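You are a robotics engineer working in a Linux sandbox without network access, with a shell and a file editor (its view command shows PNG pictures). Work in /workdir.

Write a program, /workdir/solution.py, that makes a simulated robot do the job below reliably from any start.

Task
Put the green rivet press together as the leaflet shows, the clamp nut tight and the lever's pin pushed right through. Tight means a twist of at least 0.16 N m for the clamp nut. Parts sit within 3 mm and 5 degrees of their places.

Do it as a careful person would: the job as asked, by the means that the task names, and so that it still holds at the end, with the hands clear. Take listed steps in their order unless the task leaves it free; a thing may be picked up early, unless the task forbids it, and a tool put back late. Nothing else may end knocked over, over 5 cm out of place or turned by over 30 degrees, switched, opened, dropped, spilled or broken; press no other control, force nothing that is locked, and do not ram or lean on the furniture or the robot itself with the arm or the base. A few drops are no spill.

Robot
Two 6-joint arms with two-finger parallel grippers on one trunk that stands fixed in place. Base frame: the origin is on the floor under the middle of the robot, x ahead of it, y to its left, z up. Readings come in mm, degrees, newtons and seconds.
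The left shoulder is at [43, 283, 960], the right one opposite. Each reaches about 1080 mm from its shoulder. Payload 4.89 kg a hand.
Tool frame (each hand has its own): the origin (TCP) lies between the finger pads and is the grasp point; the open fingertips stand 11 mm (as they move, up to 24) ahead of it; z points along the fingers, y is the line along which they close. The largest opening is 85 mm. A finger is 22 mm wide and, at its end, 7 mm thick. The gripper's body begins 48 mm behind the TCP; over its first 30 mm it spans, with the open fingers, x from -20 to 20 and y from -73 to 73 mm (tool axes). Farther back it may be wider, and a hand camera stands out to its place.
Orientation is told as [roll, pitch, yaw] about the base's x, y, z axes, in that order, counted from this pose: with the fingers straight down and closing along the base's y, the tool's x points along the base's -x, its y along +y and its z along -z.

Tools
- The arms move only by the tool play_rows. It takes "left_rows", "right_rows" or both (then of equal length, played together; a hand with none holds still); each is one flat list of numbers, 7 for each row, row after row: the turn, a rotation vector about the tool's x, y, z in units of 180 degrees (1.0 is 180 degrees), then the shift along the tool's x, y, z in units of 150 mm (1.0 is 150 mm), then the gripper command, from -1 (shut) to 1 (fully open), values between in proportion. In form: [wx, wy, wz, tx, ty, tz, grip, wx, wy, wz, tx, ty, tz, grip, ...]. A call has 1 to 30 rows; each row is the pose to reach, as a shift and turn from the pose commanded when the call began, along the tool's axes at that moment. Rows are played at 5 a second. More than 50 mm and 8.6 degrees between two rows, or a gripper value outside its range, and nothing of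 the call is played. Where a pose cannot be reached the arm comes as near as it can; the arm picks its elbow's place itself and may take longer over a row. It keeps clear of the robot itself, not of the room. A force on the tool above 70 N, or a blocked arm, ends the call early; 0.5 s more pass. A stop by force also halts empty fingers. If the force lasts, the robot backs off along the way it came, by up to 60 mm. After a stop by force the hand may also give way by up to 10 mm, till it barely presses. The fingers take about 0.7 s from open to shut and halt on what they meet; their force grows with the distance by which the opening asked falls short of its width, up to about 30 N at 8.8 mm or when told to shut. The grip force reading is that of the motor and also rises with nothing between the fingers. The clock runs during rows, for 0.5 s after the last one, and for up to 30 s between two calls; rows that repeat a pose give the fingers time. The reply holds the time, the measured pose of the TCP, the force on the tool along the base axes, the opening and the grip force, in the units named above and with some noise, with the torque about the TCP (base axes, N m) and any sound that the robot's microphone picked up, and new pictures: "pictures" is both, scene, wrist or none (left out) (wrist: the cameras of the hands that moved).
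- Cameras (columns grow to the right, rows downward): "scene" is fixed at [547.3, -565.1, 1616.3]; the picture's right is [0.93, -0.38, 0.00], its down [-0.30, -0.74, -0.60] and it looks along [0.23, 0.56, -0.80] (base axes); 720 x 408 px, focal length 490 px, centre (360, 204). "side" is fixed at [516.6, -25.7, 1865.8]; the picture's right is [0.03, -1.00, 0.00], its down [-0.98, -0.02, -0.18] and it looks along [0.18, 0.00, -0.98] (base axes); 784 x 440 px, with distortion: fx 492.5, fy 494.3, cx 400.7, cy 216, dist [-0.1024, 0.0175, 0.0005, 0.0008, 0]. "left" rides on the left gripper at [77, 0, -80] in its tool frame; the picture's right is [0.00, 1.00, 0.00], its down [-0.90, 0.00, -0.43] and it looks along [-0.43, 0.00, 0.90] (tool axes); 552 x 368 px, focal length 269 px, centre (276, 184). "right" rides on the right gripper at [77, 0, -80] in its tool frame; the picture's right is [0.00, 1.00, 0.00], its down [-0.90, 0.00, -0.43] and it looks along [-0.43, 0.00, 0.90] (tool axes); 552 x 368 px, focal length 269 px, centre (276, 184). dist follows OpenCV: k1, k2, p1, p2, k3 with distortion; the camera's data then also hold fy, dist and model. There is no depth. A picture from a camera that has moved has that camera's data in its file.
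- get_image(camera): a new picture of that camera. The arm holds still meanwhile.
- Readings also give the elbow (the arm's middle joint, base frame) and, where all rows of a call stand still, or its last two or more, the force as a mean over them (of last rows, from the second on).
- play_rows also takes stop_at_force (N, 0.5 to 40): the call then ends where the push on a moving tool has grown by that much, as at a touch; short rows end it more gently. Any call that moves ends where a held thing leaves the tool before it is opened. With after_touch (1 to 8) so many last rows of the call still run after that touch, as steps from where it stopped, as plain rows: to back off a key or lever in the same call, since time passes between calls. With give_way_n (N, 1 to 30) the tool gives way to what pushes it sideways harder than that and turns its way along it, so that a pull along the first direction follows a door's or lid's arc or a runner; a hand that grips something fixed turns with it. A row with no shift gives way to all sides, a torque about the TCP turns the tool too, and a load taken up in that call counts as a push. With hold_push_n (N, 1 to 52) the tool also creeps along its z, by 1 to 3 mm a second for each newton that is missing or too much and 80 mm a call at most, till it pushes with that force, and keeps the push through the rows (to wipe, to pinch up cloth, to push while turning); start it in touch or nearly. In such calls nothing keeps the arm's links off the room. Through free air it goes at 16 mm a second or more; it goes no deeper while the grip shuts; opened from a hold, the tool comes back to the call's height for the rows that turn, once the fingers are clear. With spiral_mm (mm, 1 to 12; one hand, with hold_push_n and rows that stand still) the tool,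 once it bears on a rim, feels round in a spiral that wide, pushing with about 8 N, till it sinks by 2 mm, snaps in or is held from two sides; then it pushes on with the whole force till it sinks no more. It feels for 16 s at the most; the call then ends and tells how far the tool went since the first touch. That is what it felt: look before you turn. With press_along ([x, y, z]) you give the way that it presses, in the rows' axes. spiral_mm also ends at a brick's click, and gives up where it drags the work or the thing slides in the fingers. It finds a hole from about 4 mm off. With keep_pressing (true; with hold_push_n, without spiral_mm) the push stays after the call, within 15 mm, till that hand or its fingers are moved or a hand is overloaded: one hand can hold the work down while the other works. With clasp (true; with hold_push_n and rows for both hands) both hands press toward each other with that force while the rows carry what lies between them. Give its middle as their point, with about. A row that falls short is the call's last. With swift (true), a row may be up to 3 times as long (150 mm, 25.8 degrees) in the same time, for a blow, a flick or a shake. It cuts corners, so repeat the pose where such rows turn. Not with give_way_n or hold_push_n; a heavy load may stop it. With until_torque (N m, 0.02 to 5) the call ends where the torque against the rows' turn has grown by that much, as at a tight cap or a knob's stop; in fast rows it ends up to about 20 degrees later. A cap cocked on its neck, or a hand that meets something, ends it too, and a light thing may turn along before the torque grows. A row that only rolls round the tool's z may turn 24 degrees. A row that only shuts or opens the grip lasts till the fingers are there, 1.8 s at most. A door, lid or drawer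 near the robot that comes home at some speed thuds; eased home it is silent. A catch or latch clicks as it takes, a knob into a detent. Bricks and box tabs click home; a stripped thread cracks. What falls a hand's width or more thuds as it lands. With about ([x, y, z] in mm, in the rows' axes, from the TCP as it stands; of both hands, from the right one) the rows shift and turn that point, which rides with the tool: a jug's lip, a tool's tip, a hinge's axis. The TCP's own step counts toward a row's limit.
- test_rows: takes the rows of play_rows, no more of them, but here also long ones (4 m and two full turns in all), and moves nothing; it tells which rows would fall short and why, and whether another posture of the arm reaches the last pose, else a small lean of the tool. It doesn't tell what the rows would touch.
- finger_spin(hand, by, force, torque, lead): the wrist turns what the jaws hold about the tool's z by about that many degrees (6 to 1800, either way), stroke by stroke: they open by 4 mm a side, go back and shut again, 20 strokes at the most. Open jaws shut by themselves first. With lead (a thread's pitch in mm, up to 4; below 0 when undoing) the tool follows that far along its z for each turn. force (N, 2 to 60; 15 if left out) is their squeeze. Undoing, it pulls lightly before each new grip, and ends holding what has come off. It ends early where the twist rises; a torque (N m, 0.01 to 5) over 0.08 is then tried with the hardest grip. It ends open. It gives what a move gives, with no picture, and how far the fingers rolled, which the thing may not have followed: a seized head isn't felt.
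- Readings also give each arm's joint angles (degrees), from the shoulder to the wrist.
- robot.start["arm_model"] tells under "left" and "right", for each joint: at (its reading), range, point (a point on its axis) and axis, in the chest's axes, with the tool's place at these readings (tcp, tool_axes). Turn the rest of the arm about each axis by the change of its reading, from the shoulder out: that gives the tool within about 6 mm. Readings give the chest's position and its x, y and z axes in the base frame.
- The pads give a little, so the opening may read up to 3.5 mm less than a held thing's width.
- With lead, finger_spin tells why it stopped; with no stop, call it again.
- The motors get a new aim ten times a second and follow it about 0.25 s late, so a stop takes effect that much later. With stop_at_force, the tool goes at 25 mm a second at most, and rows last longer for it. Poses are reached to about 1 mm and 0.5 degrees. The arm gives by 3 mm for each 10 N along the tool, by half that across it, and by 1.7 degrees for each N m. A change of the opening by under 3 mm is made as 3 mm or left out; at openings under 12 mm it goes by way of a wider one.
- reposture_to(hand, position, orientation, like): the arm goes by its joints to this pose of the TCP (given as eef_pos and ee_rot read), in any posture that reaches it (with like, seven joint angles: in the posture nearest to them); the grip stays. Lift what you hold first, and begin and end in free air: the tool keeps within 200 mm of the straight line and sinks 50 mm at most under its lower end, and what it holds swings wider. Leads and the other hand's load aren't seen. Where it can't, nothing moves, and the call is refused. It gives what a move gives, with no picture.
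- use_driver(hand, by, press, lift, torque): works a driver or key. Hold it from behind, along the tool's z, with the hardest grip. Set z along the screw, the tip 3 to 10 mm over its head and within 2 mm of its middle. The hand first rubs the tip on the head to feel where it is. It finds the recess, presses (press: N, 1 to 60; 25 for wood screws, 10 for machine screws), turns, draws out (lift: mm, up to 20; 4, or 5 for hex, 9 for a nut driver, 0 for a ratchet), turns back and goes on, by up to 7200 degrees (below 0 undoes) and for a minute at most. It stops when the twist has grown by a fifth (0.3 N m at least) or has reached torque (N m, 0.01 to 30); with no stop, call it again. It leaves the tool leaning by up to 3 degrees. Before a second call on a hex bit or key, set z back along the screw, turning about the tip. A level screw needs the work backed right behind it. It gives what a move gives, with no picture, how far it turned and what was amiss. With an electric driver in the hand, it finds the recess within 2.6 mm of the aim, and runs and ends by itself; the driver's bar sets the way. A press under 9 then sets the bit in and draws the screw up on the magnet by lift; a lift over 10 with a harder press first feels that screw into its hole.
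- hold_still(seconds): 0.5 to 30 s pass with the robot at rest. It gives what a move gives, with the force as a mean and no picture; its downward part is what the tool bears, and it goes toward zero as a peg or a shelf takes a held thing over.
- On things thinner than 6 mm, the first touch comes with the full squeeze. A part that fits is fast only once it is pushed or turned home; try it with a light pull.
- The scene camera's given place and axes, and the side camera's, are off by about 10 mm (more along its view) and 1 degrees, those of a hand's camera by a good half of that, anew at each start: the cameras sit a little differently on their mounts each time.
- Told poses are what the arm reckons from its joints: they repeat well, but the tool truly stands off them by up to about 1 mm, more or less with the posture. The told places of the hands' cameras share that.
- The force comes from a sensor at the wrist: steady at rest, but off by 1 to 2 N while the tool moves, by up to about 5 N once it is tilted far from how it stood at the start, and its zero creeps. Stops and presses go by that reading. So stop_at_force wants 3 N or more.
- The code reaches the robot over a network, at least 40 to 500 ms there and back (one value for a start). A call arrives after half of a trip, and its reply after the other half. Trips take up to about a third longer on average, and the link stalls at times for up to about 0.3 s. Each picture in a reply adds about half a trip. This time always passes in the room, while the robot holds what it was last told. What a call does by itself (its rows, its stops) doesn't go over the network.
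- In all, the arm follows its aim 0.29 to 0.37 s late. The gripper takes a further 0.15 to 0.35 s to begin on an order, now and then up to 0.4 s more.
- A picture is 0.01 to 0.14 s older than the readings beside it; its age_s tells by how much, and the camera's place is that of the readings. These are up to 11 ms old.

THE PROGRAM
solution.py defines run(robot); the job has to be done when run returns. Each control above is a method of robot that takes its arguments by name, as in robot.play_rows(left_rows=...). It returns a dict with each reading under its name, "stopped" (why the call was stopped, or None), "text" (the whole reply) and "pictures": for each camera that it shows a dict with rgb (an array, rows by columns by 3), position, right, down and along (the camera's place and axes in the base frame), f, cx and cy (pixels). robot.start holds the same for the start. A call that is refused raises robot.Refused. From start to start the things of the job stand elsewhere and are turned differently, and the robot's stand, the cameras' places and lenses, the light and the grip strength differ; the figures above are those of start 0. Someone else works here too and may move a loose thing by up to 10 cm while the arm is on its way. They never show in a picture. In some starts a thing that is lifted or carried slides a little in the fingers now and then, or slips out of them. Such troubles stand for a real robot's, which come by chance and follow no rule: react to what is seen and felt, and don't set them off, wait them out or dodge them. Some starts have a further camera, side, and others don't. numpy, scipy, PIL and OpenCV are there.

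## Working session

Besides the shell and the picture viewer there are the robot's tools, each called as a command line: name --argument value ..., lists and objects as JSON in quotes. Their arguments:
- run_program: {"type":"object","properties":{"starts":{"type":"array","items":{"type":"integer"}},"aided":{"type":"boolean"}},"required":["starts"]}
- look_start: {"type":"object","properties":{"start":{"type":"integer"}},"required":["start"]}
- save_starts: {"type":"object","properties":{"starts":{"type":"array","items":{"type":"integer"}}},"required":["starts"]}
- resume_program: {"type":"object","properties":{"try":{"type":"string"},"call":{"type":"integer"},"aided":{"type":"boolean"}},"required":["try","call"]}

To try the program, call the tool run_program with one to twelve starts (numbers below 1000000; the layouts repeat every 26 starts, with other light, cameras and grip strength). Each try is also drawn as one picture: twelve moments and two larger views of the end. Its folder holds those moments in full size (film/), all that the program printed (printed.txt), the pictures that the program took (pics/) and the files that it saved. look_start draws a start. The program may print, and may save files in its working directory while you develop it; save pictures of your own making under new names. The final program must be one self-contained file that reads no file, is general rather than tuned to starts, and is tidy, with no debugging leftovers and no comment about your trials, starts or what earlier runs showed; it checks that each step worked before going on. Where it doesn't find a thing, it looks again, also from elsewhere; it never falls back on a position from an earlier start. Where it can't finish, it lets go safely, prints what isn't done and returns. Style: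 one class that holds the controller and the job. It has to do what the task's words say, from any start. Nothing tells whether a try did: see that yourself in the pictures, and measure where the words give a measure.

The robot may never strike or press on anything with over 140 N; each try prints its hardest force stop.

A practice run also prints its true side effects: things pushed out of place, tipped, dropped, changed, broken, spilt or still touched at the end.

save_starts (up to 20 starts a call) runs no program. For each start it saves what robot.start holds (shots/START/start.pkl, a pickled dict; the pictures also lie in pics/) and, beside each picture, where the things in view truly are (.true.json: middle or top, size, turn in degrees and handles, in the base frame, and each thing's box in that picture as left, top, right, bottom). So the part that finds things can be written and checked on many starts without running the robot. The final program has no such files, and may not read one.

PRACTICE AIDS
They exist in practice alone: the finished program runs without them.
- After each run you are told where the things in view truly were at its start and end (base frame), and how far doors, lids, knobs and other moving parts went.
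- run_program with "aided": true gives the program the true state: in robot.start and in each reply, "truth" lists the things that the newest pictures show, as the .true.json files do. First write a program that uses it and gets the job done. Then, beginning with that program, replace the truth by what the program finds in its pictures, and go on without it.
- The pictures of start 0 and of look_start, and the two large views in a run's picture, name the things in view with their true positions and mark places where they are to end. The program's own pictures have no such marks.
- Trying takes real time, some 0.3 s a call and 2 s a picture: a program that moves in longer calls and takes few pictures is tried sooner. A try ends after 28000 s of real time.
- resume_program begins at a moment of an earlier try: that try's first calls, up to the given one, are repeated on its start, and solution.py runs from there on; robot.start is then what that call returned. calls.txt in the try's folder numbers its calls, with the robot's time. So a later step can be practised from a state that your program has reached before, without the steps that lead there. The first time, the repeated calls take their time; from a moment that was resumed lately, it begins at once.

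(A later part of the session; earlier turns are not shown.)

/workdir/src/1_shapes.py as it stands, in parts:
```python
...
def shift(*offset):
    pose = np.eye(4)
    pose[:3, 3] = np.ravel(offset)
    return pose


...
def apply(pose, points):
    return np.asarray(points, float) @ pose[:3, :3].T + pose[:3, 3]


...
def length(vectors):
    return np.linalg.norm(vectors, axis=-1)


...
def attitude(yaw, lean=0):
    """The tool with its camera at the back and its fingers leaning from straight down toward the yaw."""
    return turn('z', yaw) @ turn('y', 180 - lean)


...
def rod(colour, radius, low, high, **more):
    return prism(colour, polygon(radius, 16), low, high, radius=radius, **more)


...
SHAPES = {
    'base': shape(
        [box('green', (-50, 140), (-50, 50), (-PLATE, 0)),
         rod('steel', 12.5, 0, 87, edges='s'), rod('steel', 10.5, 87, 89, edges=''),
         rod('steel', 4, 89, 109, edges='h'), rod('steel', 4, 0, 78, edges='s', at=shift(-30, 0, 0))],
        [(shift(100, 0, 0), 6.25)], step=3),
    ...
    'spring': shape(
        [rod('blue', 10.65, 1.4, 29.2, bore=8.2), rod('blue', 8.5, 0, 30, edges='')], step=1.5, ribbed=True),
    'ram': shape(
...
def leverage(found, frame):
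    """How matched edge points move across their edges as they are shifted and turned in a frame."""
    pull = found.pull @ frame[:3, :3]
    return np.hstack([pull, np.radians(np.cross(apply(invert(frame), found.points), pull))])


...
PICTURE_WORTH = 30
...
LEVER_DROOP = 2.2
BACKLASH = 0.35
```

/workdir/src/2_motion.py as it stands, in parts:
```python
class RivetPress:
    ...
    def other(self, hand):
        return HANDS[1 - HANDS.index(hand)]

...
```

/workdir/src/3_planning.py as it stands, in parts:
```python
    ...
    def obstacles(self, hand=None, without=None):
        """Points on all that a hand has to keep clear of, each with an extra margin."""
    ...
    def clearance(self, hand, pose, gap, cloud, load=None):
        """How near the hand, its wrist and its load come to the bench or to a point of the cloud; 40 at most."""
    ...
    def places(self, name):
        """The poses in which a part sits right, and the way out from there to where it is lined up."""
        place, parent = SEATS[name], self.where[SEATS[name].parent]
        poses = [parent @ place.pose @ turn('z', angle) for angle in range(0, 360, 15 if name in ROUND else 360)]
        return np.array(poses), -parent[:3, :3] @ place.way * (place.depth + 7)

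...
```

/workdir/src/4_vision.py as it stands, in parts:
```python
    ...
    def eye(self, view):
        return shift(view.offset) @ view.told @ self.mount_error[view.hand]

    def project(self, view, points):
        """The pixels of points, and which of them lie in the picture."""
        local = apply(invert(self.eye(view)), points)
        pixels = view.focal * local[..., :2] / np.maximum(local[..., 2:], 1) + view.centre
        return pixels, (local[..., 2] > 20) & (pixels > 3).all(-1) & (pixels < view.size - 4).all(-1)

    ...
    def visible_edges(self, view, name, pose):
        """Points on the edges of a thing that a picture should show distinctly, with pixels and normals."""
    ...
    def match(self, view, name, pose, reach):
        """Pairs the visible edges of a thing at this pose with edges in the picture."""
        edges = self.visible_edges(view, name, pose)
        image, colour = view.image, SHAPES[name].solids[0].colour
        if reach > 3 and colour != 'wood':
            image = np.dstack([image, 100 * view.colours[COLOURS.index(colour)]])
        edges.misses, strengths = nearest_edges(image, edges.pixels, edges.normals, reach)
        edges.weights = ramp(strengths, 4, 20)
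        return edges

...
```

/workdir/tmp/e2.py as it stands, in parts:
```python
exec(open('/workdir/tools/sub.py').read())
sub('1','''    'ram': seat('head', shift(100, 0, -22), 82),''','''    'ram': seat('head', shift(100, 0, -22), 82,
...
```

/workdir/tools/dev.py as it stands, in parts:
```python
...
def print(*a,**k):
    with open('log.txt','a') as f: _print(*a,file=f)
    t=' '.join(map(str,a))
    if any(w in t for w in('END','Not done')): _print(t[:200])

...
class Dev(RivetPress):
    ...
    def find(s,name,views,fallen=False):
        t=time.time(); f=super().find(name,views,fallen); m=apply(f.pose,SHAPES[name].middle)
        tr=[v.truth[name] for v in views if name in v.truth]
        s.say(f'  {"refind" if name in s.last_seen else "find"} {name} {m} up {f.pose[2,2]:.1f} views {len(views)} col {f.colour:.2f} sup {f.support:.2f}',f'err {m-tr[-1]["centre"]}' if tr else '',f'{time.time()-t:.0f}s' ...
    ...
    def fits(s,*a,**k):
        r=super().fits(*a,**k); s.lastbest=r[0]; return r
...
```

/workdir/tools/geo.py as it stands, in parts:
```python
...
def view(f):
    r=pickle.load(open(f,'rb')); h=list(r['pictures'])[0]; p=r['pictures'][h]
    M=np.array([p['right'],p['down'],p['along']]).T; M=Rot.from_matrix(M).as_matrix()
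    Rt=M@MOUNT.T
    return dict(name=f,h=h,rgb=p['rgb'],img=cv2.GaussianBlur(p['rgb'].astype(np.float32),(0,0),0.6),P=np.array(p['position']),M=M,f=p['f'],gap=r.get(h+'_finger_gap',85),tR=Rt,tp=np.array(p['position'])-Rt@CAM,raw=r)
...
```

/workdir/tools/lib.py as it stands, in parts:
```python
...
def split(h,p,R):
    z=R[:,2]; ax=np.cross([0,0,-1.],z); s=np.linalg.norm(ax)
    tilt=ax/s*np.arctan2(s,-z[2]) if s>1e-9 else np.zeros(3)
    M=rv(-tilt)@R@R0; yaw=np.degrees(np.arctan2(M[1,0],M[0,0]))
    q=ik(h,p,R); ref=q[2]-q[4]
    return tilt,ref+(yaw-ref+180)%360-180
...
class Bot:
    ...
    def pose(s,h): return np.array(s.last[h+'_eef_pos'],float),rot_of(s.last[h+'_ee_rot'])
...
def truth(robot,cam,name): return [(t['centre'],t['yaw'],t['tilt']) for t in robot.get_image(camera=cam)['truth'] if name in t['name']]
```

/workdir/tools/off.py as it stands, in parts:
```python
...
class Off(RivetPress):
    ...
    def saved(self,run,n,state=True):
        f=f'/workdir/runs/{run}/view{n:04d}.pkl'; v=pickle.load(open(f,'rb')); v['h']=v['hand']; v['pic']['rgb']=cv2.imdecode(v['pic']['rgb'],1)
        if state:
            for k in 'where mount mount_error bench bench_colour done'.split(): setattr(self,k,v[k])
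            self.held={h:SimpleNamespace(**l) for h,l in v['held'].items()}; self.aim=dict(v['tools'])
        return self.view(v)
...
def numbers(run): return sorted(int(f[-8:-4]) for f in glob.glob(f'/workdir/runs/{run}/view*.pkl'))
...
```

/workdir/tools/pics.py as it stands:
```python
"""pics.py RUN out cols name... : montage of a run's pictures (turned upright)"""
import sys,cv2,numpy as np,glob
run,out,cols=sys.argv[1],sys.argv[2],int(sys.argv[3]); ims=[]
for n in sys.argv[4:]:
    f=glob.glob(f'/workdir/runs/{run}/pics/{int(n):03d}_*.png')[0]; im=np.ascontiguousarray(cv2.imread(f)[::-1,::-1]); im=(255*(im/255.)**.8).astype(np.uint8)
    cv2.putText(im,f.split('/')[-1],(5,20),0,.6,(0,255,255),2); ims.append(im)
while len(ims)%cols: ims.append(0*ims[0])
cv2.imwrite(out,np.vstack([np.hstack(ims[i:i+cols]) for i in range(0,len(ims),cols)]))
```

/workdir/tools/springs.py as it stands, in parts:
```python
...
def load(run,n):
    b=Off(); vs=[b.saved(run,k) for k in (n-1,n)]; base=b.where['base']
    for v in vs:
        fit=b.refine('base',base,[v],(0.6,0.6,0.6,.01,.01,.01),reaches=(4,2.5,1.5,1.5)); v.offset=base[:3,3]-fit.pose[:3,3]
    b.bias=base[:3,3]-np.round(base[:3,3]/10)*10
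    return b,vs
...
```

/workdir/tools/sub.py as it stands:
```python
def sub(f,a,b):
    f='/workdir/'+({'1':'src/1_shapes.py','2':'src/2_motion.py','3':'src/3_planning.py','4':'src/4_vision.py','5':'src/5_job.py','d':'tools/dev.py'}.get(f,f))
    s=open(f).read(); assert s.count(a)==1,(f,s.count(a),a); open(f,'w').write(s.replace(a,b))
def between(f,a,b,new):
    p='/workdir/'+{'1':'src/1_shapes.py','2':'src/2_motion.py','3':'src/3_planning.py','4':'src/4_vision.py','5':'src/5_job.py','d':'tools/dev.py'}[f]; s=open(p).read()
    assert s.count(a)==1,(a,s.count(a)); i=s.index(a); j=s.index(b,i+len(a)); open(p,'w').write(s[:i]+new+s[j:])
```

View /tmp/a.png

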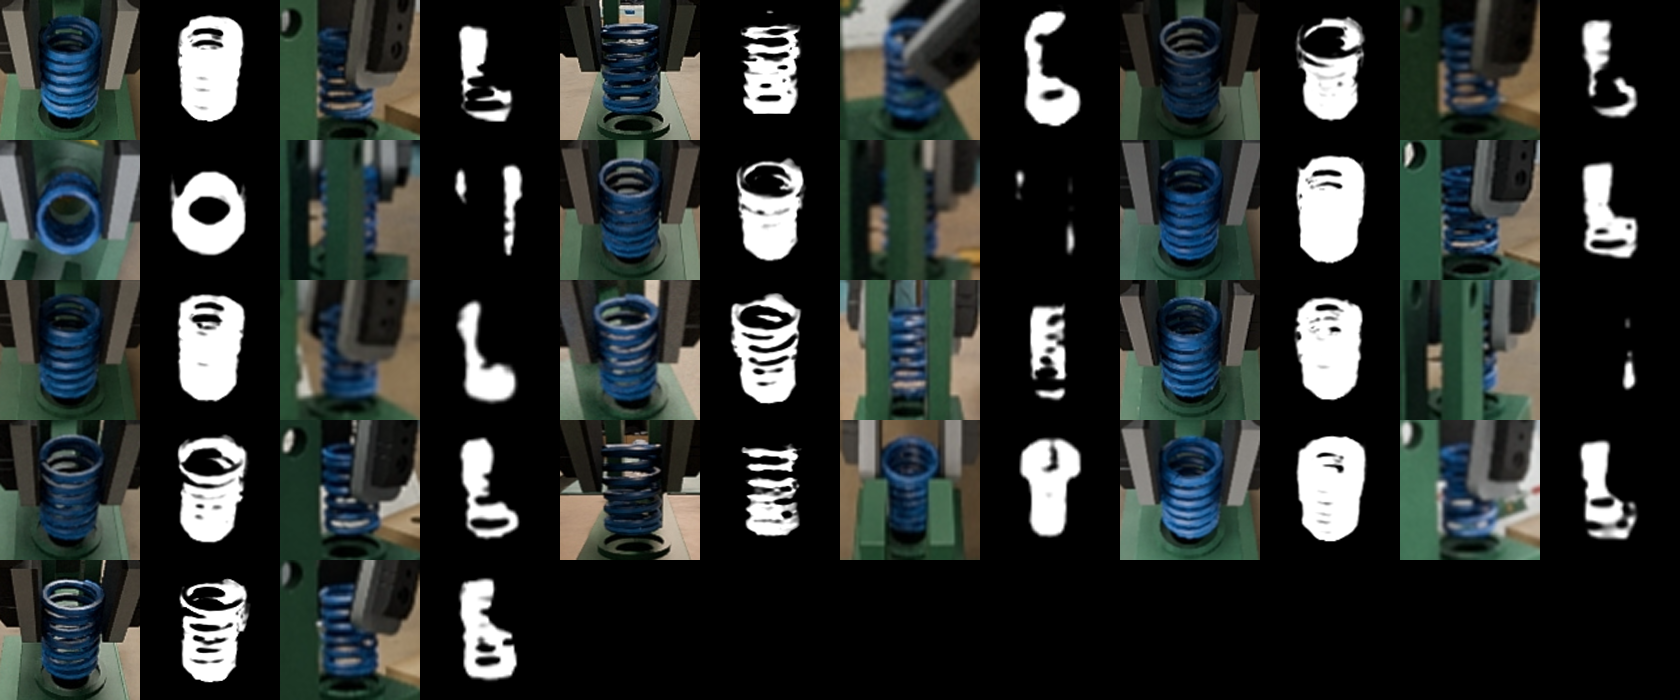

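```bash
cd /workdir && cat > /tmp/c.py <<'E'
__name__='x'
exec(open('/workdir/tools/springs.py').read())
for run,n in (('041_start30',353),('041_start30',388),('041_start27',402),('039_start19',415),('039_start1',405)):
    self,vs=load(run,n); view=vs[0]; carrier=view.hand; hand=self.other(carrier); name='spring'; pose=self.where[name]; gap=30
    st=pickle.load(open(sorted(glob.glob(f'/workdir/runs/{run}/state*.pkl'))[-1],'rb')); self.shoulder=st['shoulder']
    wrist = np.column_stack([self.posture(carrier, self.aim[carrier]).joints, [60] * 3])
    cloud = np.vstack([self.obstacles(hand), wrist]); cloud = np.vstack([cloud, cloud - np.append(self.places(name)[1], 0)])
    def knowledge(picture):
        rows = leverage(self.visible_edges(picture, name, pose), pose)
        return rows.T @ rows / max(1, len(rows) / PICTURE_WORTH),len(rows)
    known=knowledge(view)[0] + np.eye(6) / 25; O=[]
    for yaw, lean, far in product(range(-90, 91, 15), (20, 40, 55), (140, 180, 230, 290, 360)):
        tool = shift(pose[:3, 3]) @ attitude(yaw, lean) @ shift(-apply(self.mount[hand], (0, -0.2 * far, far)))
        posture = self.posture(hand, tool)
        if (posture.stretch < 795 and abs(posture.roll) < 165 and self.clearance(hand, tool, gap, cloud, self.held.get(hand)) >= 20):
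            picture = SimpleNamespace(**{**vars(view), 'hand': hand, 'told': tool @ self.mount[hand],'tools': {**view.tools, hand: tool}, 'gaps': {**view.gaps, hand: gap}})
            K,c=knowledge(picture); C=np.linalg.inv(known+K); O.append((np.trace(C[:3,:3])*1000,np.trace(C[3:5,3:5]),yaw,lean,far,c))
    print(run,n,carrier,'alone',np.trace(np.linalg.inv(known)[:3,:3])*1000,len(O))
    print('   ',' | '.join('%.0f %.2f y%d l%d f%d n%d'%o for o in sorted(O)[:14]))
E
export OMP_NUM_THREADS=1 OPENBLAS_NUM_THREADS=1; python /tmp/c.py
```

```text
041_start30 353 right alone 1397.3651222854464 37
    182 2.59 y-45 l55 f230 n33 | 197 2.87 y-75 l55 f230 n30 | 208 3.50 y-90 l55 f230 n15 | 211 2.98 y-45 l55 f290 n31 | 221 2.85 y-30 l55 f290 n29 | 223 3.02 y-15 l55 f290 n25 | 223 3.44 y-30 l40 f290 n31 | 224 3.31 y-75 l55 f290 n29 | 227 3.63 y-75 l40 f290 n28 | 227 3.57 y-45 l40 f290 n32 | 229 3.76 y-90 l40 f290 n24 | 229 2.79 y15 l55 f290 n26 | 232 3.38 y-15 l40 f290 n29 | 237 3.82 y-60 l40 f290 n21
041_start30 388 right alone 1399.5173047754583 36
    190 2.54 y-75 l55 f230 n33 | 202 3.36 y-90 l55 f230 n17 | 211 3.25 y-75 l40 f290 n30 | 211 2.76 y-45 l55 f290 n28 | 214 3.27 y-45 l40 f290 n33 | 218 2.68 y-30 l55 f290 n28 | 222 3.28 y-30 l40 f290 n29 | 224 2.83 y15 l55 f290 n25 | 226 3.58 y-90 l40 f290 n23 | 233 3.39 y-75 l55 f290 n22 | 236 3.05 y30 l55 f290 n28 | 240 3.10 y-45 l55 f360 n27 | 240 3.98 y-90 l55 f290 n15 | 242 3.72 y-90 l40 f360 n22
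041_start27 402 right alone 2044.5954663145533 61
    223 2.70 y-90 l20 f230 n29 | 238 2.76 y-15 l55 f230 n32 | 263 3.46 y-15 l40 f230 n35 | 270 3.28 y0 l55 f290 n31 | 278 3.21 y-45 l20 f290 n31 | 283 3.08 y15 l55 f290 n27 | 287 3.68 y-30 l40 f230 n37 | 294 3.13 y-30 l55 f230 n30 | 299 3.90 y-45 l40 f230 n40 | 303 3.21 y-30 l20 f290 n29 | 305 3.32 y-60 l20 f230 n25 | 305 3.14 y-30 l55 f290 n31 | 306 3.15 y-75 l20 f230 n28 | 315 3.15 y-45 l55 f230 n33
039_start19 415 right alone 699.5317441883351 40
    274 5.38 y-90 l55 f230 n16 | 285 3.46 y15 l55 f290 n26 | 285 4.04 y-90 l20 f290 n25 | 305 3.97 y-45 l55 f290 n28 | 314 5.10 y-15 l55 f290 n20 | 315 5.35 y-45 l40 f290 n30 | 321 3.93 y-30 l55 f290 n29 | 323 5.37 y-75 l40 f230 n23 | 330 6.48 y-90 l55 f290 n16 | 333 4.66 y-90 l20 f360 n25 | 338 4.86 y-75 l20 f290 n15 | 341 5.39 y-30 l40 f290 n30 | 345 5.96 y0 l55 f290 n19 | 355 4.30 y15 l55 f360 n23
039_start1 405 right alone 2270.1743965791857 61
    212 3.13 y-15 l40 f230 n38 | 221 2.73 y-90 l20 f230 n29 | 232 2.94 y-30 l55 f230 n32 | 241 3.43 y-30 l40 f230 n38 | 251 3.03 y-15 l55 f230 n31 | 263 3.58 y15 l55 f290 n27 | 272 3.30 y-45 l20 f290 n31 | 276 3.48 y0 l55 f290 n31 | 289 3.97 y-45 l40 f230 n40 | 299 3.90 y-15 l40 f290 n33 | 300 3.30 y-30 l20 f290 n30 | 312 3.46 y-30 l55 f290 n31 | 318 3.53 y-60 l20 f230 n24 | 320 3.36 y-45 l55 f230 n36
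```

```bash
cd /workdir && cp -r src /tmp/src_v1 && python - <<'E'
exec(open('/workdir/tools/sub.py').read())
sub('4',"""        if reach > 3 and colour != 'wood':
""","""        if SHAPES[name].ribbed:
            rib = 2 * round(RIB * view.focal / length((self.eye(view) - pose)[:3, 3])) + 1
            image = cv2.morphologyEx(GAIN * (image - image[..., :1]), cv2.MORPH_CLOSE, cv2.getStructuringElement(cv2.MORPH_ELLIPSE, (rib, rib)))
        elif reach > 3 and colour != 'wood':
""")
sub('1',"BACKLASH = 0.35\n","BACKLASH = 0.35\nimport os\nRIB=float(os.environ.get('RIB',2)); GAIN=np.float32(eval(os.environ.get('GAIN','[0,0,1.5]')))\n")
E
export OMP_NUM_THREADS=1 OPENBLAS_NUM_THREADS=1; for g in '[0,0,1.5]' '[0,0,2.5]'; do for r in 1.5 2.5; do echo $g $r; export GAIN=$g RIB=$r; (python tools/springs.py > /tmp/s0.txt &  python tools/springs.py 1.5 > /tmp/s1.txt; wait); tail -n1 /tmp/s0.txt; tail -n1 /tmp/s1.txt; done; done; cat /tmp/s0.txt /tmp/s1.txt
```

```text
[0,0,1.5] 1.5
36 mean [-0.03 -0.56  1.45  1.03] sd [0.53 0.97 0.78 2.02]
36 mean [-0.08 -0.57  1.49  1.53] sd [0.53 1.18 0.96 2.24]
[0,0,1.5] 2.5
36 mean [-0.06 -0.67  1.55  1.37] sd [0.53 1.1  0.91 2.48]
36 mean [-0.08 -0.58  1.5   1.91] sd [0.54 1.09 0.93 2.66]
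[0,0,2.5] 1.5
36 mean [-0.03 -0.53  1.45  0.74] sd [0.53 0.96 0.78 1.2 ]
36 mean [-0.05 -0.47  1.4   1.29] sd [0.53 1.08 0.91 2.25]
[0,0,2.5] 2.5
36 mean [-0.04 -0.55  1.46  1.63] sd [0.53 1.15 0.98 2.73]
36 mean [-0.08 -0.59  1.5   1.76] sd [0.54 1.13 0.94 2.78]
038_start5 365 prior [ 0.1  0.4 -1.2] err [-0.2 -0.8  1. ] tilt 3.1
038_start5 368 prior [ 0.7 -0.7  0. ] err [ 0.8 -1.7  1.2] tilt 0.6
038_start5 371 prior [ 0.6 -0.4  0.4] err [ 0.5 -1.1  1.3] tilt 1.7
038_start5 375 prior [ 0.6 -0.4  0.8] err [ 0.5 -0.8  1.6] tilt 0.7
039_start1 405 prior [0.1 0.1 0.6] err [ 0.3 -1.5  1.8] tilt 7.0
039_start1 412 prior [ 0.2 -0.9  0.4] err [ 0.2 -0.8  1.9] tilt 0.3
039_start14 366 prior [-0.1  1.4 -0. ] err [-0.3 -0.2  1.9] tilt 0.6
039_start15 479 prior [0.5 0.3 1.4] err [ 0.6 -0.1  1.6] tilt 0.5
039_start16 383 prior [0.7 0.7 1.7] err [ 0.7 -0.5  1.7] tilt 0.3
039_start16 387 prior [ 0.4 -0.4  1.5] err [0.1 0.2 1.3] tilt 0.8
039_start17 384 prior [-0.8  0.2  0.6] err [-1.  -0.5  1.9] tilt 0.3
039_start19 412 prior [-0.7  0.2  0.6] err [-0.2  0.5  0.5] tilt 6.2
039_start19 415 prior [ 0.6  1.4 -0.5] err [ 0.6  1.1 -0. ] tilt 0.1
039_start19 419 prior [-0.1  1.4 -0.5] err [-0.3  1.7  0.5] tilt 0.2
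039_start9 367 prior [-0.4  0.5  1.1] err [-0.5  0.4  1.6] tilt 0.5
041_start26 371 prior [ 0.7  1.5 -0.3] err [0.4 0.8 1.2] tilt 0.4
041_start27 418 prior [ 0.3  1.8 -0.2] err [0.1 0.4 2.5] tilt 5.0
041_start30 353 prior [0.1 0.  1.7] err [-0.2 -2.5  3.1] tilt 0.8
041_start30 356 prior [-0.5 -1.1  2.1] err [-0.5 -1.5  2.3] tilt 0.3
041_start30 388 prior [-0.1 -0.9  2. ] err [-0.3 -5.3  5.6] tilt 10.6
041_start30 496 prior [0.3 0.2 1.4] err [ 0.  -1.2  1.9] tilt 0.6
041_start30 499 prior [-0.8 -1.2  1.4] err [-0.8 -1.4  1.6] tilt 0.6
041_start30 506 prior [-0.7 -1.5  1.8] err [-1.2 -0.9  1.8] tilt 0.6
041_start32 483 prior [-0.2  0.1  1. ] err [-0.1  0.1  1.3] tilt 0.4
041_start32 486 prior [0.3 0.4 1.3] err [ 0.5 -1.2  1.4] tilt 10.9
041_start32 490 prior [-0.7  0.4  0.8] err [-1.   0.2  2.3] tilt 0.8
36 mean [-0.04 -0.55  1.46  1.63] sd [0.53 1.15 0.98 2.73]
038_start5 365 prior [ 0.1 -0.  -1. ] err [-0.2 -0.9  1. ] tilt 3.2
038_start5 368 prior [ 0.7 -0.1 -0.6] err [ 0.8 -1.8  1.2] tilt 0.6
038_start5 371 prior [ 0.6 -2.1  0.7] err [ 0.5 -1.3  1.4] tilt 0.7
038_start5 375 prior [0.6 1.9 0.3] err [ 0.5 -0.6  1.5] tilt 0.7
039_start1 405 prior [0.1 1.1 3.8] err [ 0.2 -0.8  2.2] tilt 0.3
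039_start1 412 prior [ 0.2 -0.6 -0.3] err [ 0.2 -0.1  1.4] tilt 0.3
039_start14 350 prior [ 0.2 -1.9 -0.9] err [-0.2 -1.5  1.9] tilt 0.5
039_start14 366 prior [-0.1 -1.5  0.8] err [-0.3 -0.4  2. ] tilt 0.6
039_start16 383 prior [ 0.7 -0.7 -0.7] err [0.7 0.3 1.5] tilt 7.4
039_start16 387 prior [ 0.4  1.2 -1. ] err [0.1 0.3 1.3] tilt 0.8
039_start17 384 prior [-0.8 -1.9 -0.8] err [-1.1 -0.5  1.8] tilt 0.3
039_start19 412 prior [-1.3 -2.2 -1.2] err [-0.5 -0.6  1.3] tilt 0.5
039_start19 415 prior [ 0.8  1.9 -0.5] err [-0.5 -3.3  3.6] tilt 9.1
039_start19 419 prior [ 0.1  2.1 -0.1] err [-0.4  1.8  0.6] tilt 0.2
039_start9 360 prior [-0.1 -1.2  0.8] err [-0.5 -0.6  1.2] tilt 0.3
041_start26 367 prior [ 0.3 -2.2 -1.4] err [0.  0.1 1.3] tilt 5.0
041_start26 371 prior [ 0.7  3.4 -0.4] err [0.4 1.  1.2] tilt 0.4
041_start27 402 prior [ 0.8  0.9 -3. ] err [ 0.9 -0.2  1.2] tilt 0.5
041_start27 418 prior [0.3 2.4 0.4] err [0.2 0.4 2.5] tilt 5.0
041_start30 353 prior [ 0.1 -0.  -0.3] err [-0.2 -2.5  3.1] tilt 0.8
041_start30 356 prior [-0.5  0.6  1.8] err [-0.5 -0.9  1.4] tilt 0.3
041_start30 388 prior [-0.1  2.  -0.5] err [-0.2 -4.2  4.7] tilt 8.0
041_start30 496 prior [0.3 0.3 0.7] err [ 0.  -1.   1.7] tilt 0.6
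041_start30 499 prior [-0.8  1.4 -1.3] err [-0.8 -1.5  1.6] tilt 0.6
041_start30 506 prior [-0.7 -0.6  1.9] err [-1.2 -0.8  1.7] tilt 0.6
041_start32 486 prior [ 0.4  0.7 -1.1] err [ 0.5 -1.2  1.4] tilt 11.0
041_start32 490 prior [-0.7  2.1 -0.2] err [-1.   0.1  2.5] tilt 0.8
36 mean [-0.08 -0.59  1.5   1.76] sd [0.54 1.13 0.94 2.78]
```

```bash
cd /workdir && python - <<'E'
exec(open('/workdir/tools/sub.py').read())
sub('1',"rod('blue', 10.65, 1.4, 29.2, bore=8.2)","rod('blue', *eval(__import__('os').environ.get('DIM','10.65, 1.4, 29.2')), bore=8.2)")
E
export OMP_NUM_THREADS=1 OPENBLAS_NUM_THREADS=1 GAIN='[0,0,2.5]' RIB=1.5; for d in 10.65,0.5,29.2 10.85,0.8,29.6 10.85,1.2,30 11,0.8,30 10.85,0.4,30; do echo $d; export DIM=$d; (python tools/springs.py > /tmp/s0.txt &  python tools/springs.py 1.5 > /tmp/s1.txt; wait); tail -n1 /tmp/s0.txt; tail -n1 /tmp/s1.txt; done
```

```text
10.65,0.5,29.2
36 mean [-0.05 -0.26  1.47  1.98] sd [0.55 1.28 0.76 4.56]
36 mean [-0.06 -0.18  1.58  1.36] sd [0.53 0.77 0.88 2.07]
10.85,0.8,29.6
36 mean [-0.06 -0.33  1.1   2.24] sd [0.54 1.59 1.1  4.91]
36 mean [-0.05 -0.37  1.24  2.94] sd [0.52 1.11 1.14 4.03]
10.85,1.2,30
36 mean [-0.04 -0.16  0.87  1.78] sd [0.53 0.91 0.84 2.35]
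36 mean [-0.03 -0.13  0.85  3.03] sd [0.53 1.03 0.9  4.58]
11,0.8,30
36 mean [-0.06 -0.74  1.24  5.13] sd [0.52 1.74 1.37 5.52]
36 mean [-0.03 -0.97  1.    5.42] sd [0.61 1.86 1.33 6.45]
10.85,0.4,30
36 mean [ 0.   -0.35  1.08  4.19] sd [0.55 1.17 1.06 3.95]
36 mean [-0.01 -0.32  0.95  4.37] sd [0.55 1.09 1.33 4.05]
```

```bash
cd /workdir && cp /tmp/src_v1/*.py src/ && awk '/^\[204 /,/STEP fit head/' runs/041_start32/log.txt | grep -v anchor | sed 's/  */ /g; s/\[ /[/g; s/ \]/]/g; s/\.0,/,/g; s/\.0\]/]/g' | cut -c1-200; grep -h 'PECKS' runs/03[189]_*/log.txt runs/041_*/log.txt | grep -v spring | cut -c1-120
```

```text
[204 557s] refind collar [964.7 -92.4 758.9] up 0.0 views 2 col 0.81 sup 0.88 err [0.7 0.6 -0.1] 7s
[204 557s] plan collar none 0s
[204 557s] RELAY collar right cost 3.4 open 56 w 38 pick [979. -94.5 776.7] yaw -8 lean 20 -> [654.4 30. 776.4] yaw 0 lean 20 1s
[207 571s] polish collar col 0.76 sup 0.83 err [-0. 1.3 0.4] true [964, -93, 759] yaw -98 tilt 90
[210 575s] polish collar col 0.70 sup 0.81 err [-0. 1. 1.1] true [964, -93, 759] yaw -98 tilt 90
[218 588s] hold collar gap 37.1 F 39.9 shift [0.6 -0.3 0.2] turn [-0. -0. -0.1] sup 0.81 err [-0.2 0.2 1.5] true [964, -92, 803] yaw -98 tilt 90
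[225 604s] plan collar left cost 3.2 open 56 w 38 pick [605.4 30. 775.] yaw 0 lean 40 -> [794.3 65.6 824.5] yaw 75 lean -50 1s
[232 624s] polish collar col 0.66 sup 0.70 err [-0.2 -0.2 0.3] true [641, 30, 759] yaw -89 tilt 90
[235 628s] polish collar col 0.54 sup 0.69 err [-0.9 -0.4 1.3] true [641, 30, 759] yaw -89 tilt 90
[241 638s] hold collar gap 36.7 F 38.5 shift [0.9 -0.2 -0.4] turn [-0. 0. -0.] sup 0.52 err [-1.9 -0.2 2.8] true [641, 30, 802] yaw -89 tilt 92
[246 649s] hold collar gap 36.7 F 38.7 shift [0.9 -0.2 -0.4] turn [-0. 0. -0.] sup 0.61 err [0.4 2. 1.2] true [790, 48, 905] yaw -2 tilt 178
[247 651s] correct collar 0.71 [-0.1 -0.1 -0.4] [-0.1 0.3 0.]
[266 682s] push collar PECKS 89.7 89.7 89.5 89.6 89.6 89.6 89.6 [0.2, 0.2, 0.7]
[266 682s] TROUBLE RuntimeError('the collar does not go in') ['logged', 'fit', 'insert', 'insert']
collar: the collar does not go in
[274 695s] hold collar gap 36.7 F 38.1 shift [1. -0.2 -0.5] turn [-0. 0. -0.] sup 0.59 DOUBT err [1.2 1.9 1.5] true [789, 47, 906] yaw -1 tilt 178
[277 704s] ACROSS collar [760.8, -58.4, 977.5] [0, -55, 74.8] 10s
[279 704s] hold collar gap 36.7 F 38.7 shift [0.5 -0.1 0.4] turn [-0. 0. -0.] sup 0.70 err [1.1 1.5 0.6] true [789, 47, 906] yaw -1 tilt 178
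[280 707s] correct collar 1.54 [-0. 1.2 -0.7] [0.1 -0. 0.]
[282 707s] hold collar gap 36.7 F 38.3 shift [0.1 -0.1 -0.1] turn [-0. 0. -0.] sup 0.72 err [0.5 2. 0.4] true [789, 48, 906] yaw -1 tilt 178
[283 710s] correct collar 0.80 [0.5 -0.2 -0.4] [0.1 -0.1 -0.]
[288 729s] hold collar gap 36.7 F 38.3 shift [-0.1 0.1 -0.1] turn [-0. 0. -0.] sup 0.61 err [0.6 0.1 0.2] true [790, 50, 790] yaw -1 tilt 180
[288 729s] push collar 1.1 [0.1, 0.8, 1.3]
[295 744s] sits collar True [0.1 0.1 0.5] sup 0.63 col 0.26 err [0.2 -0. 0.4] true [790, 50, 790] yaw -1 tilt 180
[296 745s] STEP fit head cpu 224
[172 402s]   push collar PECKS 4.7 4.6 4.4 4.3 4.5 4.5 4.4 [-0.1, 0.1, 0.7]
[206 513s]   push head PECKS 19.4 1.6 [-0.8, 0.2, -1.7]
[500 1149s]   push pin PECKS 22.7 -1.4 [-15.1, 1.4, 1.8]
[507 1132s]   push lever PECKS 21.5 21.9 21.8 -0.8 [-0.5, -1.1, -3.0]
[526 1163s]   push pin PECKS 20.9 20.5 20.1 -2.2 [-10.9, -0.8, 0.4]
[501 1223s]   push pin PECKS 27.5 0.6 [-3.9, 2.8, 1.8]
[420 1058s]   push ram PECKS 85.8 86.0 85.9 85.6 85.1 85.7 86.1 [-0.5, -0.3, 0.3]
[457 1118s]   push ram PECKS 86.0 86.4 85.9 75.4 0.9 [0.5, -0.8, 1.0]
[573 1357s]   push lever PECKS 21.9 -0.4 [-0.8, -0.3, -3.2]
[590 1386s]   push pin PECKS 21.1 20.9 3.2 [-7.4, 0.6, 1.1]
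[119 302s]   push die PECKS 12.3 13.5 13.5 13.4 -0.4 [0.1, 0.4, 1.1]
[518 1163s]   push pin PECKS 6.7 7.8 2.6 [-4.5, 2.0, 0.3]
[490 1098s]   push pin PECKS 23.1 17.1 4.2 [-7.2, -0.3, 0.5]
[520 1147s]   push lever PECKS 22.6 1.0 [0.0, 0.0, -2.6]
[536 1169s]   push pin PECKS 15.8 3.5 [-7.5, -0.1, 1.0]
[480 1008s]   push lever PECKS 22.4 22.2 -0.7 [0.9, -0.3, -1.1]
[493 1030s]   push pin PECKS 15.5 15.4 4.0 [-7.2, 0.4, -1.5]
[197 482s]   push head PECKS 16.9 7.5 6.1 [4.2, 1.7, -4.2]
[603 1516s]   push pin PECKS 27.6 16.1 6.2 4.6 [-7.5, 1.2, -0.2]
[651 1598s]   push pin PECKS 30.6 18.6 7.0 5.0 [-8.3, 1.8, 1.6]
[698 1685s]   push pin PECKS 24.4 23.4 21.3 21.8 21.7 21.5 21.4 [-0.7, 0.0, -1.5]
[795 1881s]   push pin PECKS 22.4 22.8 7.0 4.6 [-7.2, 0.5, 0.8]
[846 1969s]   push pin PECKS 22.8 19.1 19.1 7.8 3.6 [-8.2, 0.3, 1.0]
[885 2032s]   push lever PECKS 21.9 22.1 21.8 22.0 22.1 [-0.3, -1.2, -3.0]
[258 724s]   push nut PECKS 9.9 -0.5 [-0.2, 1.1, 0.8]
[258 666s]   push nut PECKS 10.0 0.6 [0.6, 0.7, 0.4]
[214 555s]   push nut PECKS 10.4 0.1 [2.8, 2.3, 0.4]
[506 1323s]   push lever PECKS 22.2 22.0 22.4 22.0 22.2 -0.1 [-1.3, 0.8, -2.4]
[526 1215s]   push lever PECKS 22.7 0.7 [-1.2, -1.7, -2.1]
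[558 1318s]   push lever PECKS 22.7 22.6 22.7 22.5 22.6 22.2 22.6 0.1 [-1.0, 0.4, -2.1]
[581 1353s]   push pin PECKS 25.0 24.1 10.3 [-1.0, -0.3, -0.7]
[478 1152s]   push lever PECKS 22.0 0.2 [-1.1, -0.8, -2.9]
[591 1492s]   push lever PECKS 22.6 1.4 [0.5, -1.3, -1.8]
[604 1516s]   push pin PECKS 21.3 21.0 0.3 [-2.2, -1.1, 0.0]
[266 682s]   push collar PECKS 89.7 89.7 89.5 89.6 89.6 89.6 89.6 [0.2, 0.2, 0.7]
```

```bash
cd /workdir && python tools/pics.py 040_start26 /tmp/a.png 3 578 579 584 585 632 633; sed -n 532,572p runs/040_start26/calls.txt | awk '{printf $1":"$2" "}'
```

```text
532:1159.4 533:1162.4 534:1164.3 535:1165.4 536:1166.5 537:1167.9 538:1169.0 539:1170.3 540:1171.7 541:1172.8 542:1174.3 543:1175.7 544:1176.8 545:1178.3 546:1179.9 547:1181.0 548:1182.3 549:1183.8 550:1184.9 551:1186.0 552:1187.5 553:1188.6 554:1189.9 555:1191.3 556:1192.4 557:1193.9 558:1195.4 559:1196.5 560:1198.2 561:1199.8 562:1200.8 563:1202.8 564:1204.3 565:1205.6 566:1208.1 567:1210.6 568:1215.1 569:1216.2 570:1217.8 571:1218.9 572:1218.9 
```

View /tmp/a.png

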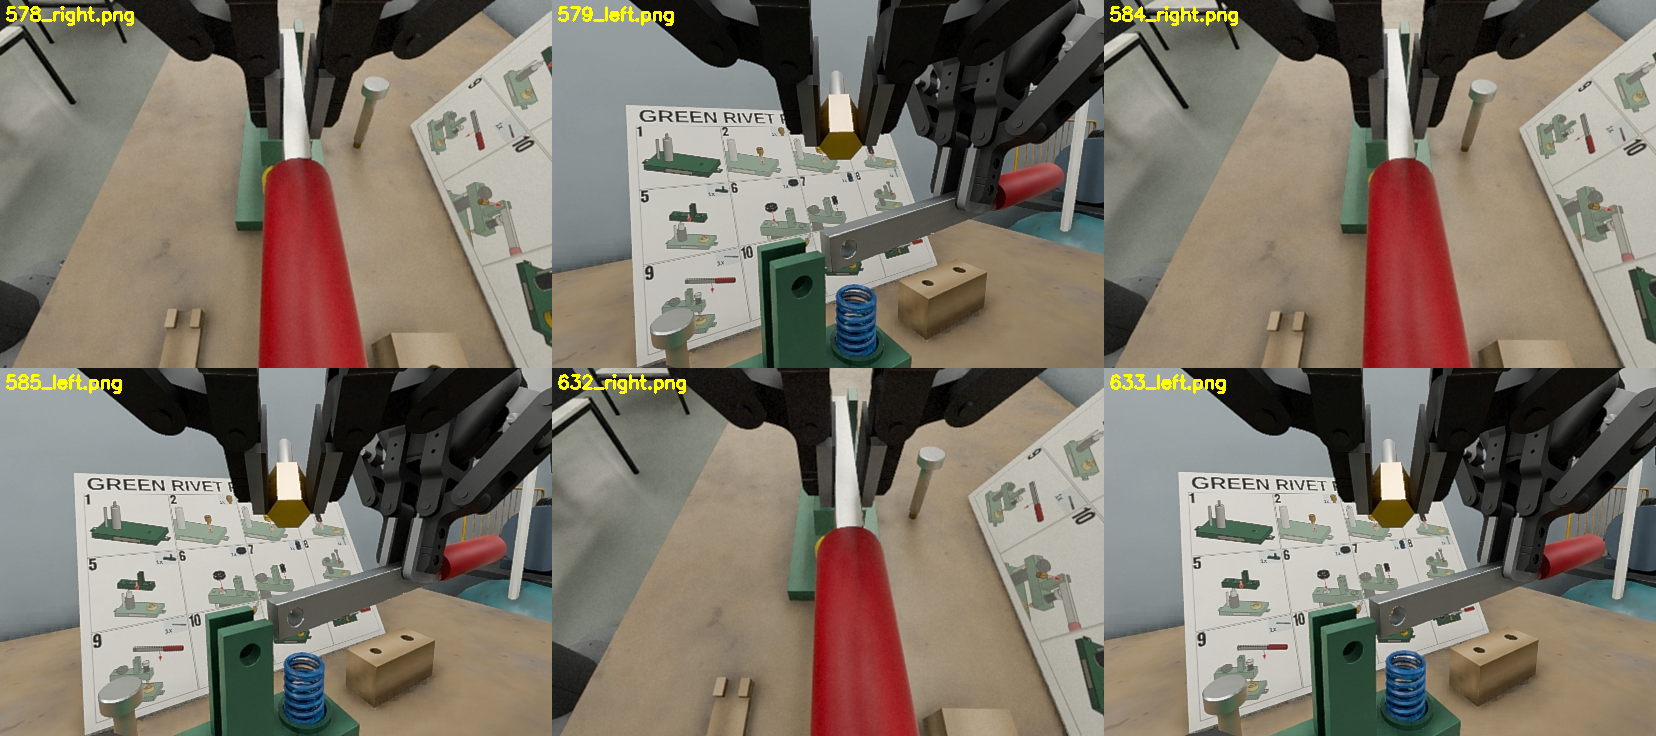

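```bash
cd /workdir && cat > tools/neg.py <<'E'
"""scores of the seat test where the seat is empty / filled"""
__name__='x'
exec(open('/workdir/tools/springs.py').read())
ORDER='die guard collar head nut spring ram'.split(); R={}
for run in sorted(glob.glob('/workdir/runs/0[34][189]_*'))[int(sys.argv[1])::2]:
    run=run.split('/')[-1]
    if run<'038': continue
    for n in numbers(run):
        raw=pickle.load(open(f'/workdir/runs/{run}/view{n:04d}.pkl','rb'))
        if 'finding the base' not in raw['done']: continue
        b=Off(); v=None; done=raw['done']; nxt=[k for k in ORDER if k not in done][:1]; last=[k for k in ORDER if k in done][-1:]
        for name in nxt+last:
            if name in [l['name'] for l in raw['held'].values()] or (name=='nut' and 'tightening' in done) or 'lever' in done: continue
            if v is None: v=b.saved(run,n)
            goal=b.places(name)[0][0]; m=apply(goal,SHAPES[name].middle); px,ins=b.project(v,m[None])
            if not ins[0] or length(v.told[:3,3]-m)>400 or length(px[0]-v.centre)>130 or raw['held']: continue
            t=v.truth.get(name); there=t is not None and length(t['centre']-m)<4
            f=b.fits(name,[v],[goal],(1,1,1.5,1,1,1.5))[0]
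            print(name,int(there),f'{f.worth:.3f} {f.support:.2f} {f.colour:.2f} {length(apply(f.pose,SHAPES[name].middle)-m):.1f} {length(v.told[:3,3]-m):.0f}',run,n,flush=True)
E
cat > /tmp/n.py <<'E'
__name__='x'
exec(open('/workdir/tools/springs.py').read())
import json
b=Off(); n=[k for k in numbers('041_start26') if k>380][0]; b.saved('041_start26',n); b.where.pop('ram'); vs=[]
for k in (512,515):
    pic=json.load(open(f'/workdir/runs/040_start26/pics/{k}_left.json')); pic['rgb']=cv2.imread(f'/workdir/runs/040_start26/pics/{k}_left.png')[...,::-1]
    vs.append(b.view(dict(pic=pic,h='left',gap=85)))
f=b.fits('ram',vs,[b.places('ram')[0][0]],(1,1,1.5,1,1,1.5))[0]; print(f.worth,f.support,f.colour)
f=b.fits('spring',vs,[b.places('spring')[0][0]],(1,1,1.5,1,1,1.5))[0]; print(f.worth,f.support,f.colour)
f=b.find('ram',vs,True); print(f.worth,f.support,f.colour,f.pose[:3,3])
E
export OMP_NUM_THREADS=1 OPENBLAS_NUM_THREADS=1; python /tmp/n.py; (python tools/neg.py 0 > /tmp/n0.txt & python tools/neg.py 1 > /tmp/n1.txt; wait); cat /tmp/n0.txt /tmp/n1.txt > /tmp/n.txt; for p in die guard collar head nut spring ram; do echo "$p: empty $(grep -c "^$p 0" /tmp/n.txt), filled $(grep -c "^$p 1" /tmp/n.txt)"; grep "^$p 0" /tmp/n.txt | sort -k3 -n -r | head -3;  grep "^$p 1" /tmp/n.txt | sort -k3 -n | head -4; done
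```

```text
0.03833169298646408 0.4015684812631622 0.1377052451332273
0.3771688594227538 0.735490042005803 0.5972399038002731
0.3392716177050151 0.7698706648603242 0.4724162924324908 [891.9  86.8 739.7]
die: empty 9, filled 40
die 0 0.009 0.30 0.00 4.0 342 038_start12 72
die 0 0.008 0.29 0.00 4.1 337 039_start16 87
die 0 0.001 0.11 0.00 4.1 212 039_start15 115
die 1 0.043 0.60 0.02 0.8 161 038_start12 150
die 1 0.049 0.64 0.02 0.7 154 039_start19 162
die 1 0.050 0.66 0.01 0.6 161 038_start11 149
die 1 0.051 0.64 0.02 1.0 160 038_start13 144
guard: empty 0, filled 39
guard 1 0.000 0.00 0.00 0.0 308 041_start32 235
guard 1 0.021 0.34 0.09 0.6 270 039_start17 143
guard 1 0.066 0.57 0.10 1.2 315 041_start32 232
guard 1 0.241 0.74 0.34 0.9 249 038_start11 173
collar: empty 8, filled 40
collar 0 0.020 0.28 0.17 0.6 296 041_start32 235
collar 0 0.007 0.17 0.14 2.8 301 041_start32 232
collar 0 0.005 0.17 0.06 0.5 268 039_start17 143
collar 1 0.000 0.00 0.00 0.0 177 039_start17 206
collar 1 0.000 0.00 0.00 0.0 178 038_start5 191
collar 1 0.000 0.00 0.00 0.0 178 039_start18 228
collar 1 0.000 0.00 0.00 0.0 178 041_start26 188
head: empty 0, filled 40
head 1 0.101 0.51 0.29 1.5 124 039_start16 191
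head 1 0.124 0.49 0.41 1.3 138 039_start14 189
head 1 0.129 0.53 0.36 1.7 172 039_start16 217
head 1 0.132 0.55 0.33 1.2 171 039_start18 250
nut: empty 20, filled 40
nut 0 0.313 0.65 0.64 4.6 150 041_start32 454
nut 0 0.234 0.66 0.44 4.6 150 038_start13 345
nut 0 0.171 0.56 0.44 4.6 150 041_start27 375
nut 1 0.350 0.76 0.51 0.5 142 038_start9 224
nut 1 0.355 0.75 0.54 0.4 142 041_start26 216
nut 1 0.359 0.65 0.75 0.2 150 038_start5 213
nut 1 0.363 0.69 0.67 0.4 152 039_start16 217
spring: empty 4, filled 43
spring 0 0.010 0.32 0.00 1.6 365 039_start15 449
spring 0 0.010 0.31 0.00 2.0 377 039_start15 438
spring 0 0.010 0.31 0.00 1.7 218 039_start15 410
spring 1 0.057 0.74 0.00 1.1 179 039_start1 527
spring 1 0.104 0.51 0.31 0.8 164 038_start11 462
spring 1 0.129 0.50 0.41 0.4 166 039_start9 399
spring 1 0.145 0.53 0.42 0.6 163 041_start30 535
ram: empty 5, filled 20
ram 0 0.025 0.42 0.04 1.0 236 039_start1 447
ram 0 0.021 0.33 0.10 0.5 235 039_start14 377
ram 0 0.015 0.38 0.00 1.7 197 039_start1 443
ram 1 0.117 0.52 0.33 0.7 181 039_start19 460
ram 1 0.261 0.58 0.68 2.4 199 039_start1 527
ram 1 0.279 0.58 0.73 0.7 184 038_start3 403
ram 1 0.282 0.84 0.30 0.6 179 041_start30 535
```

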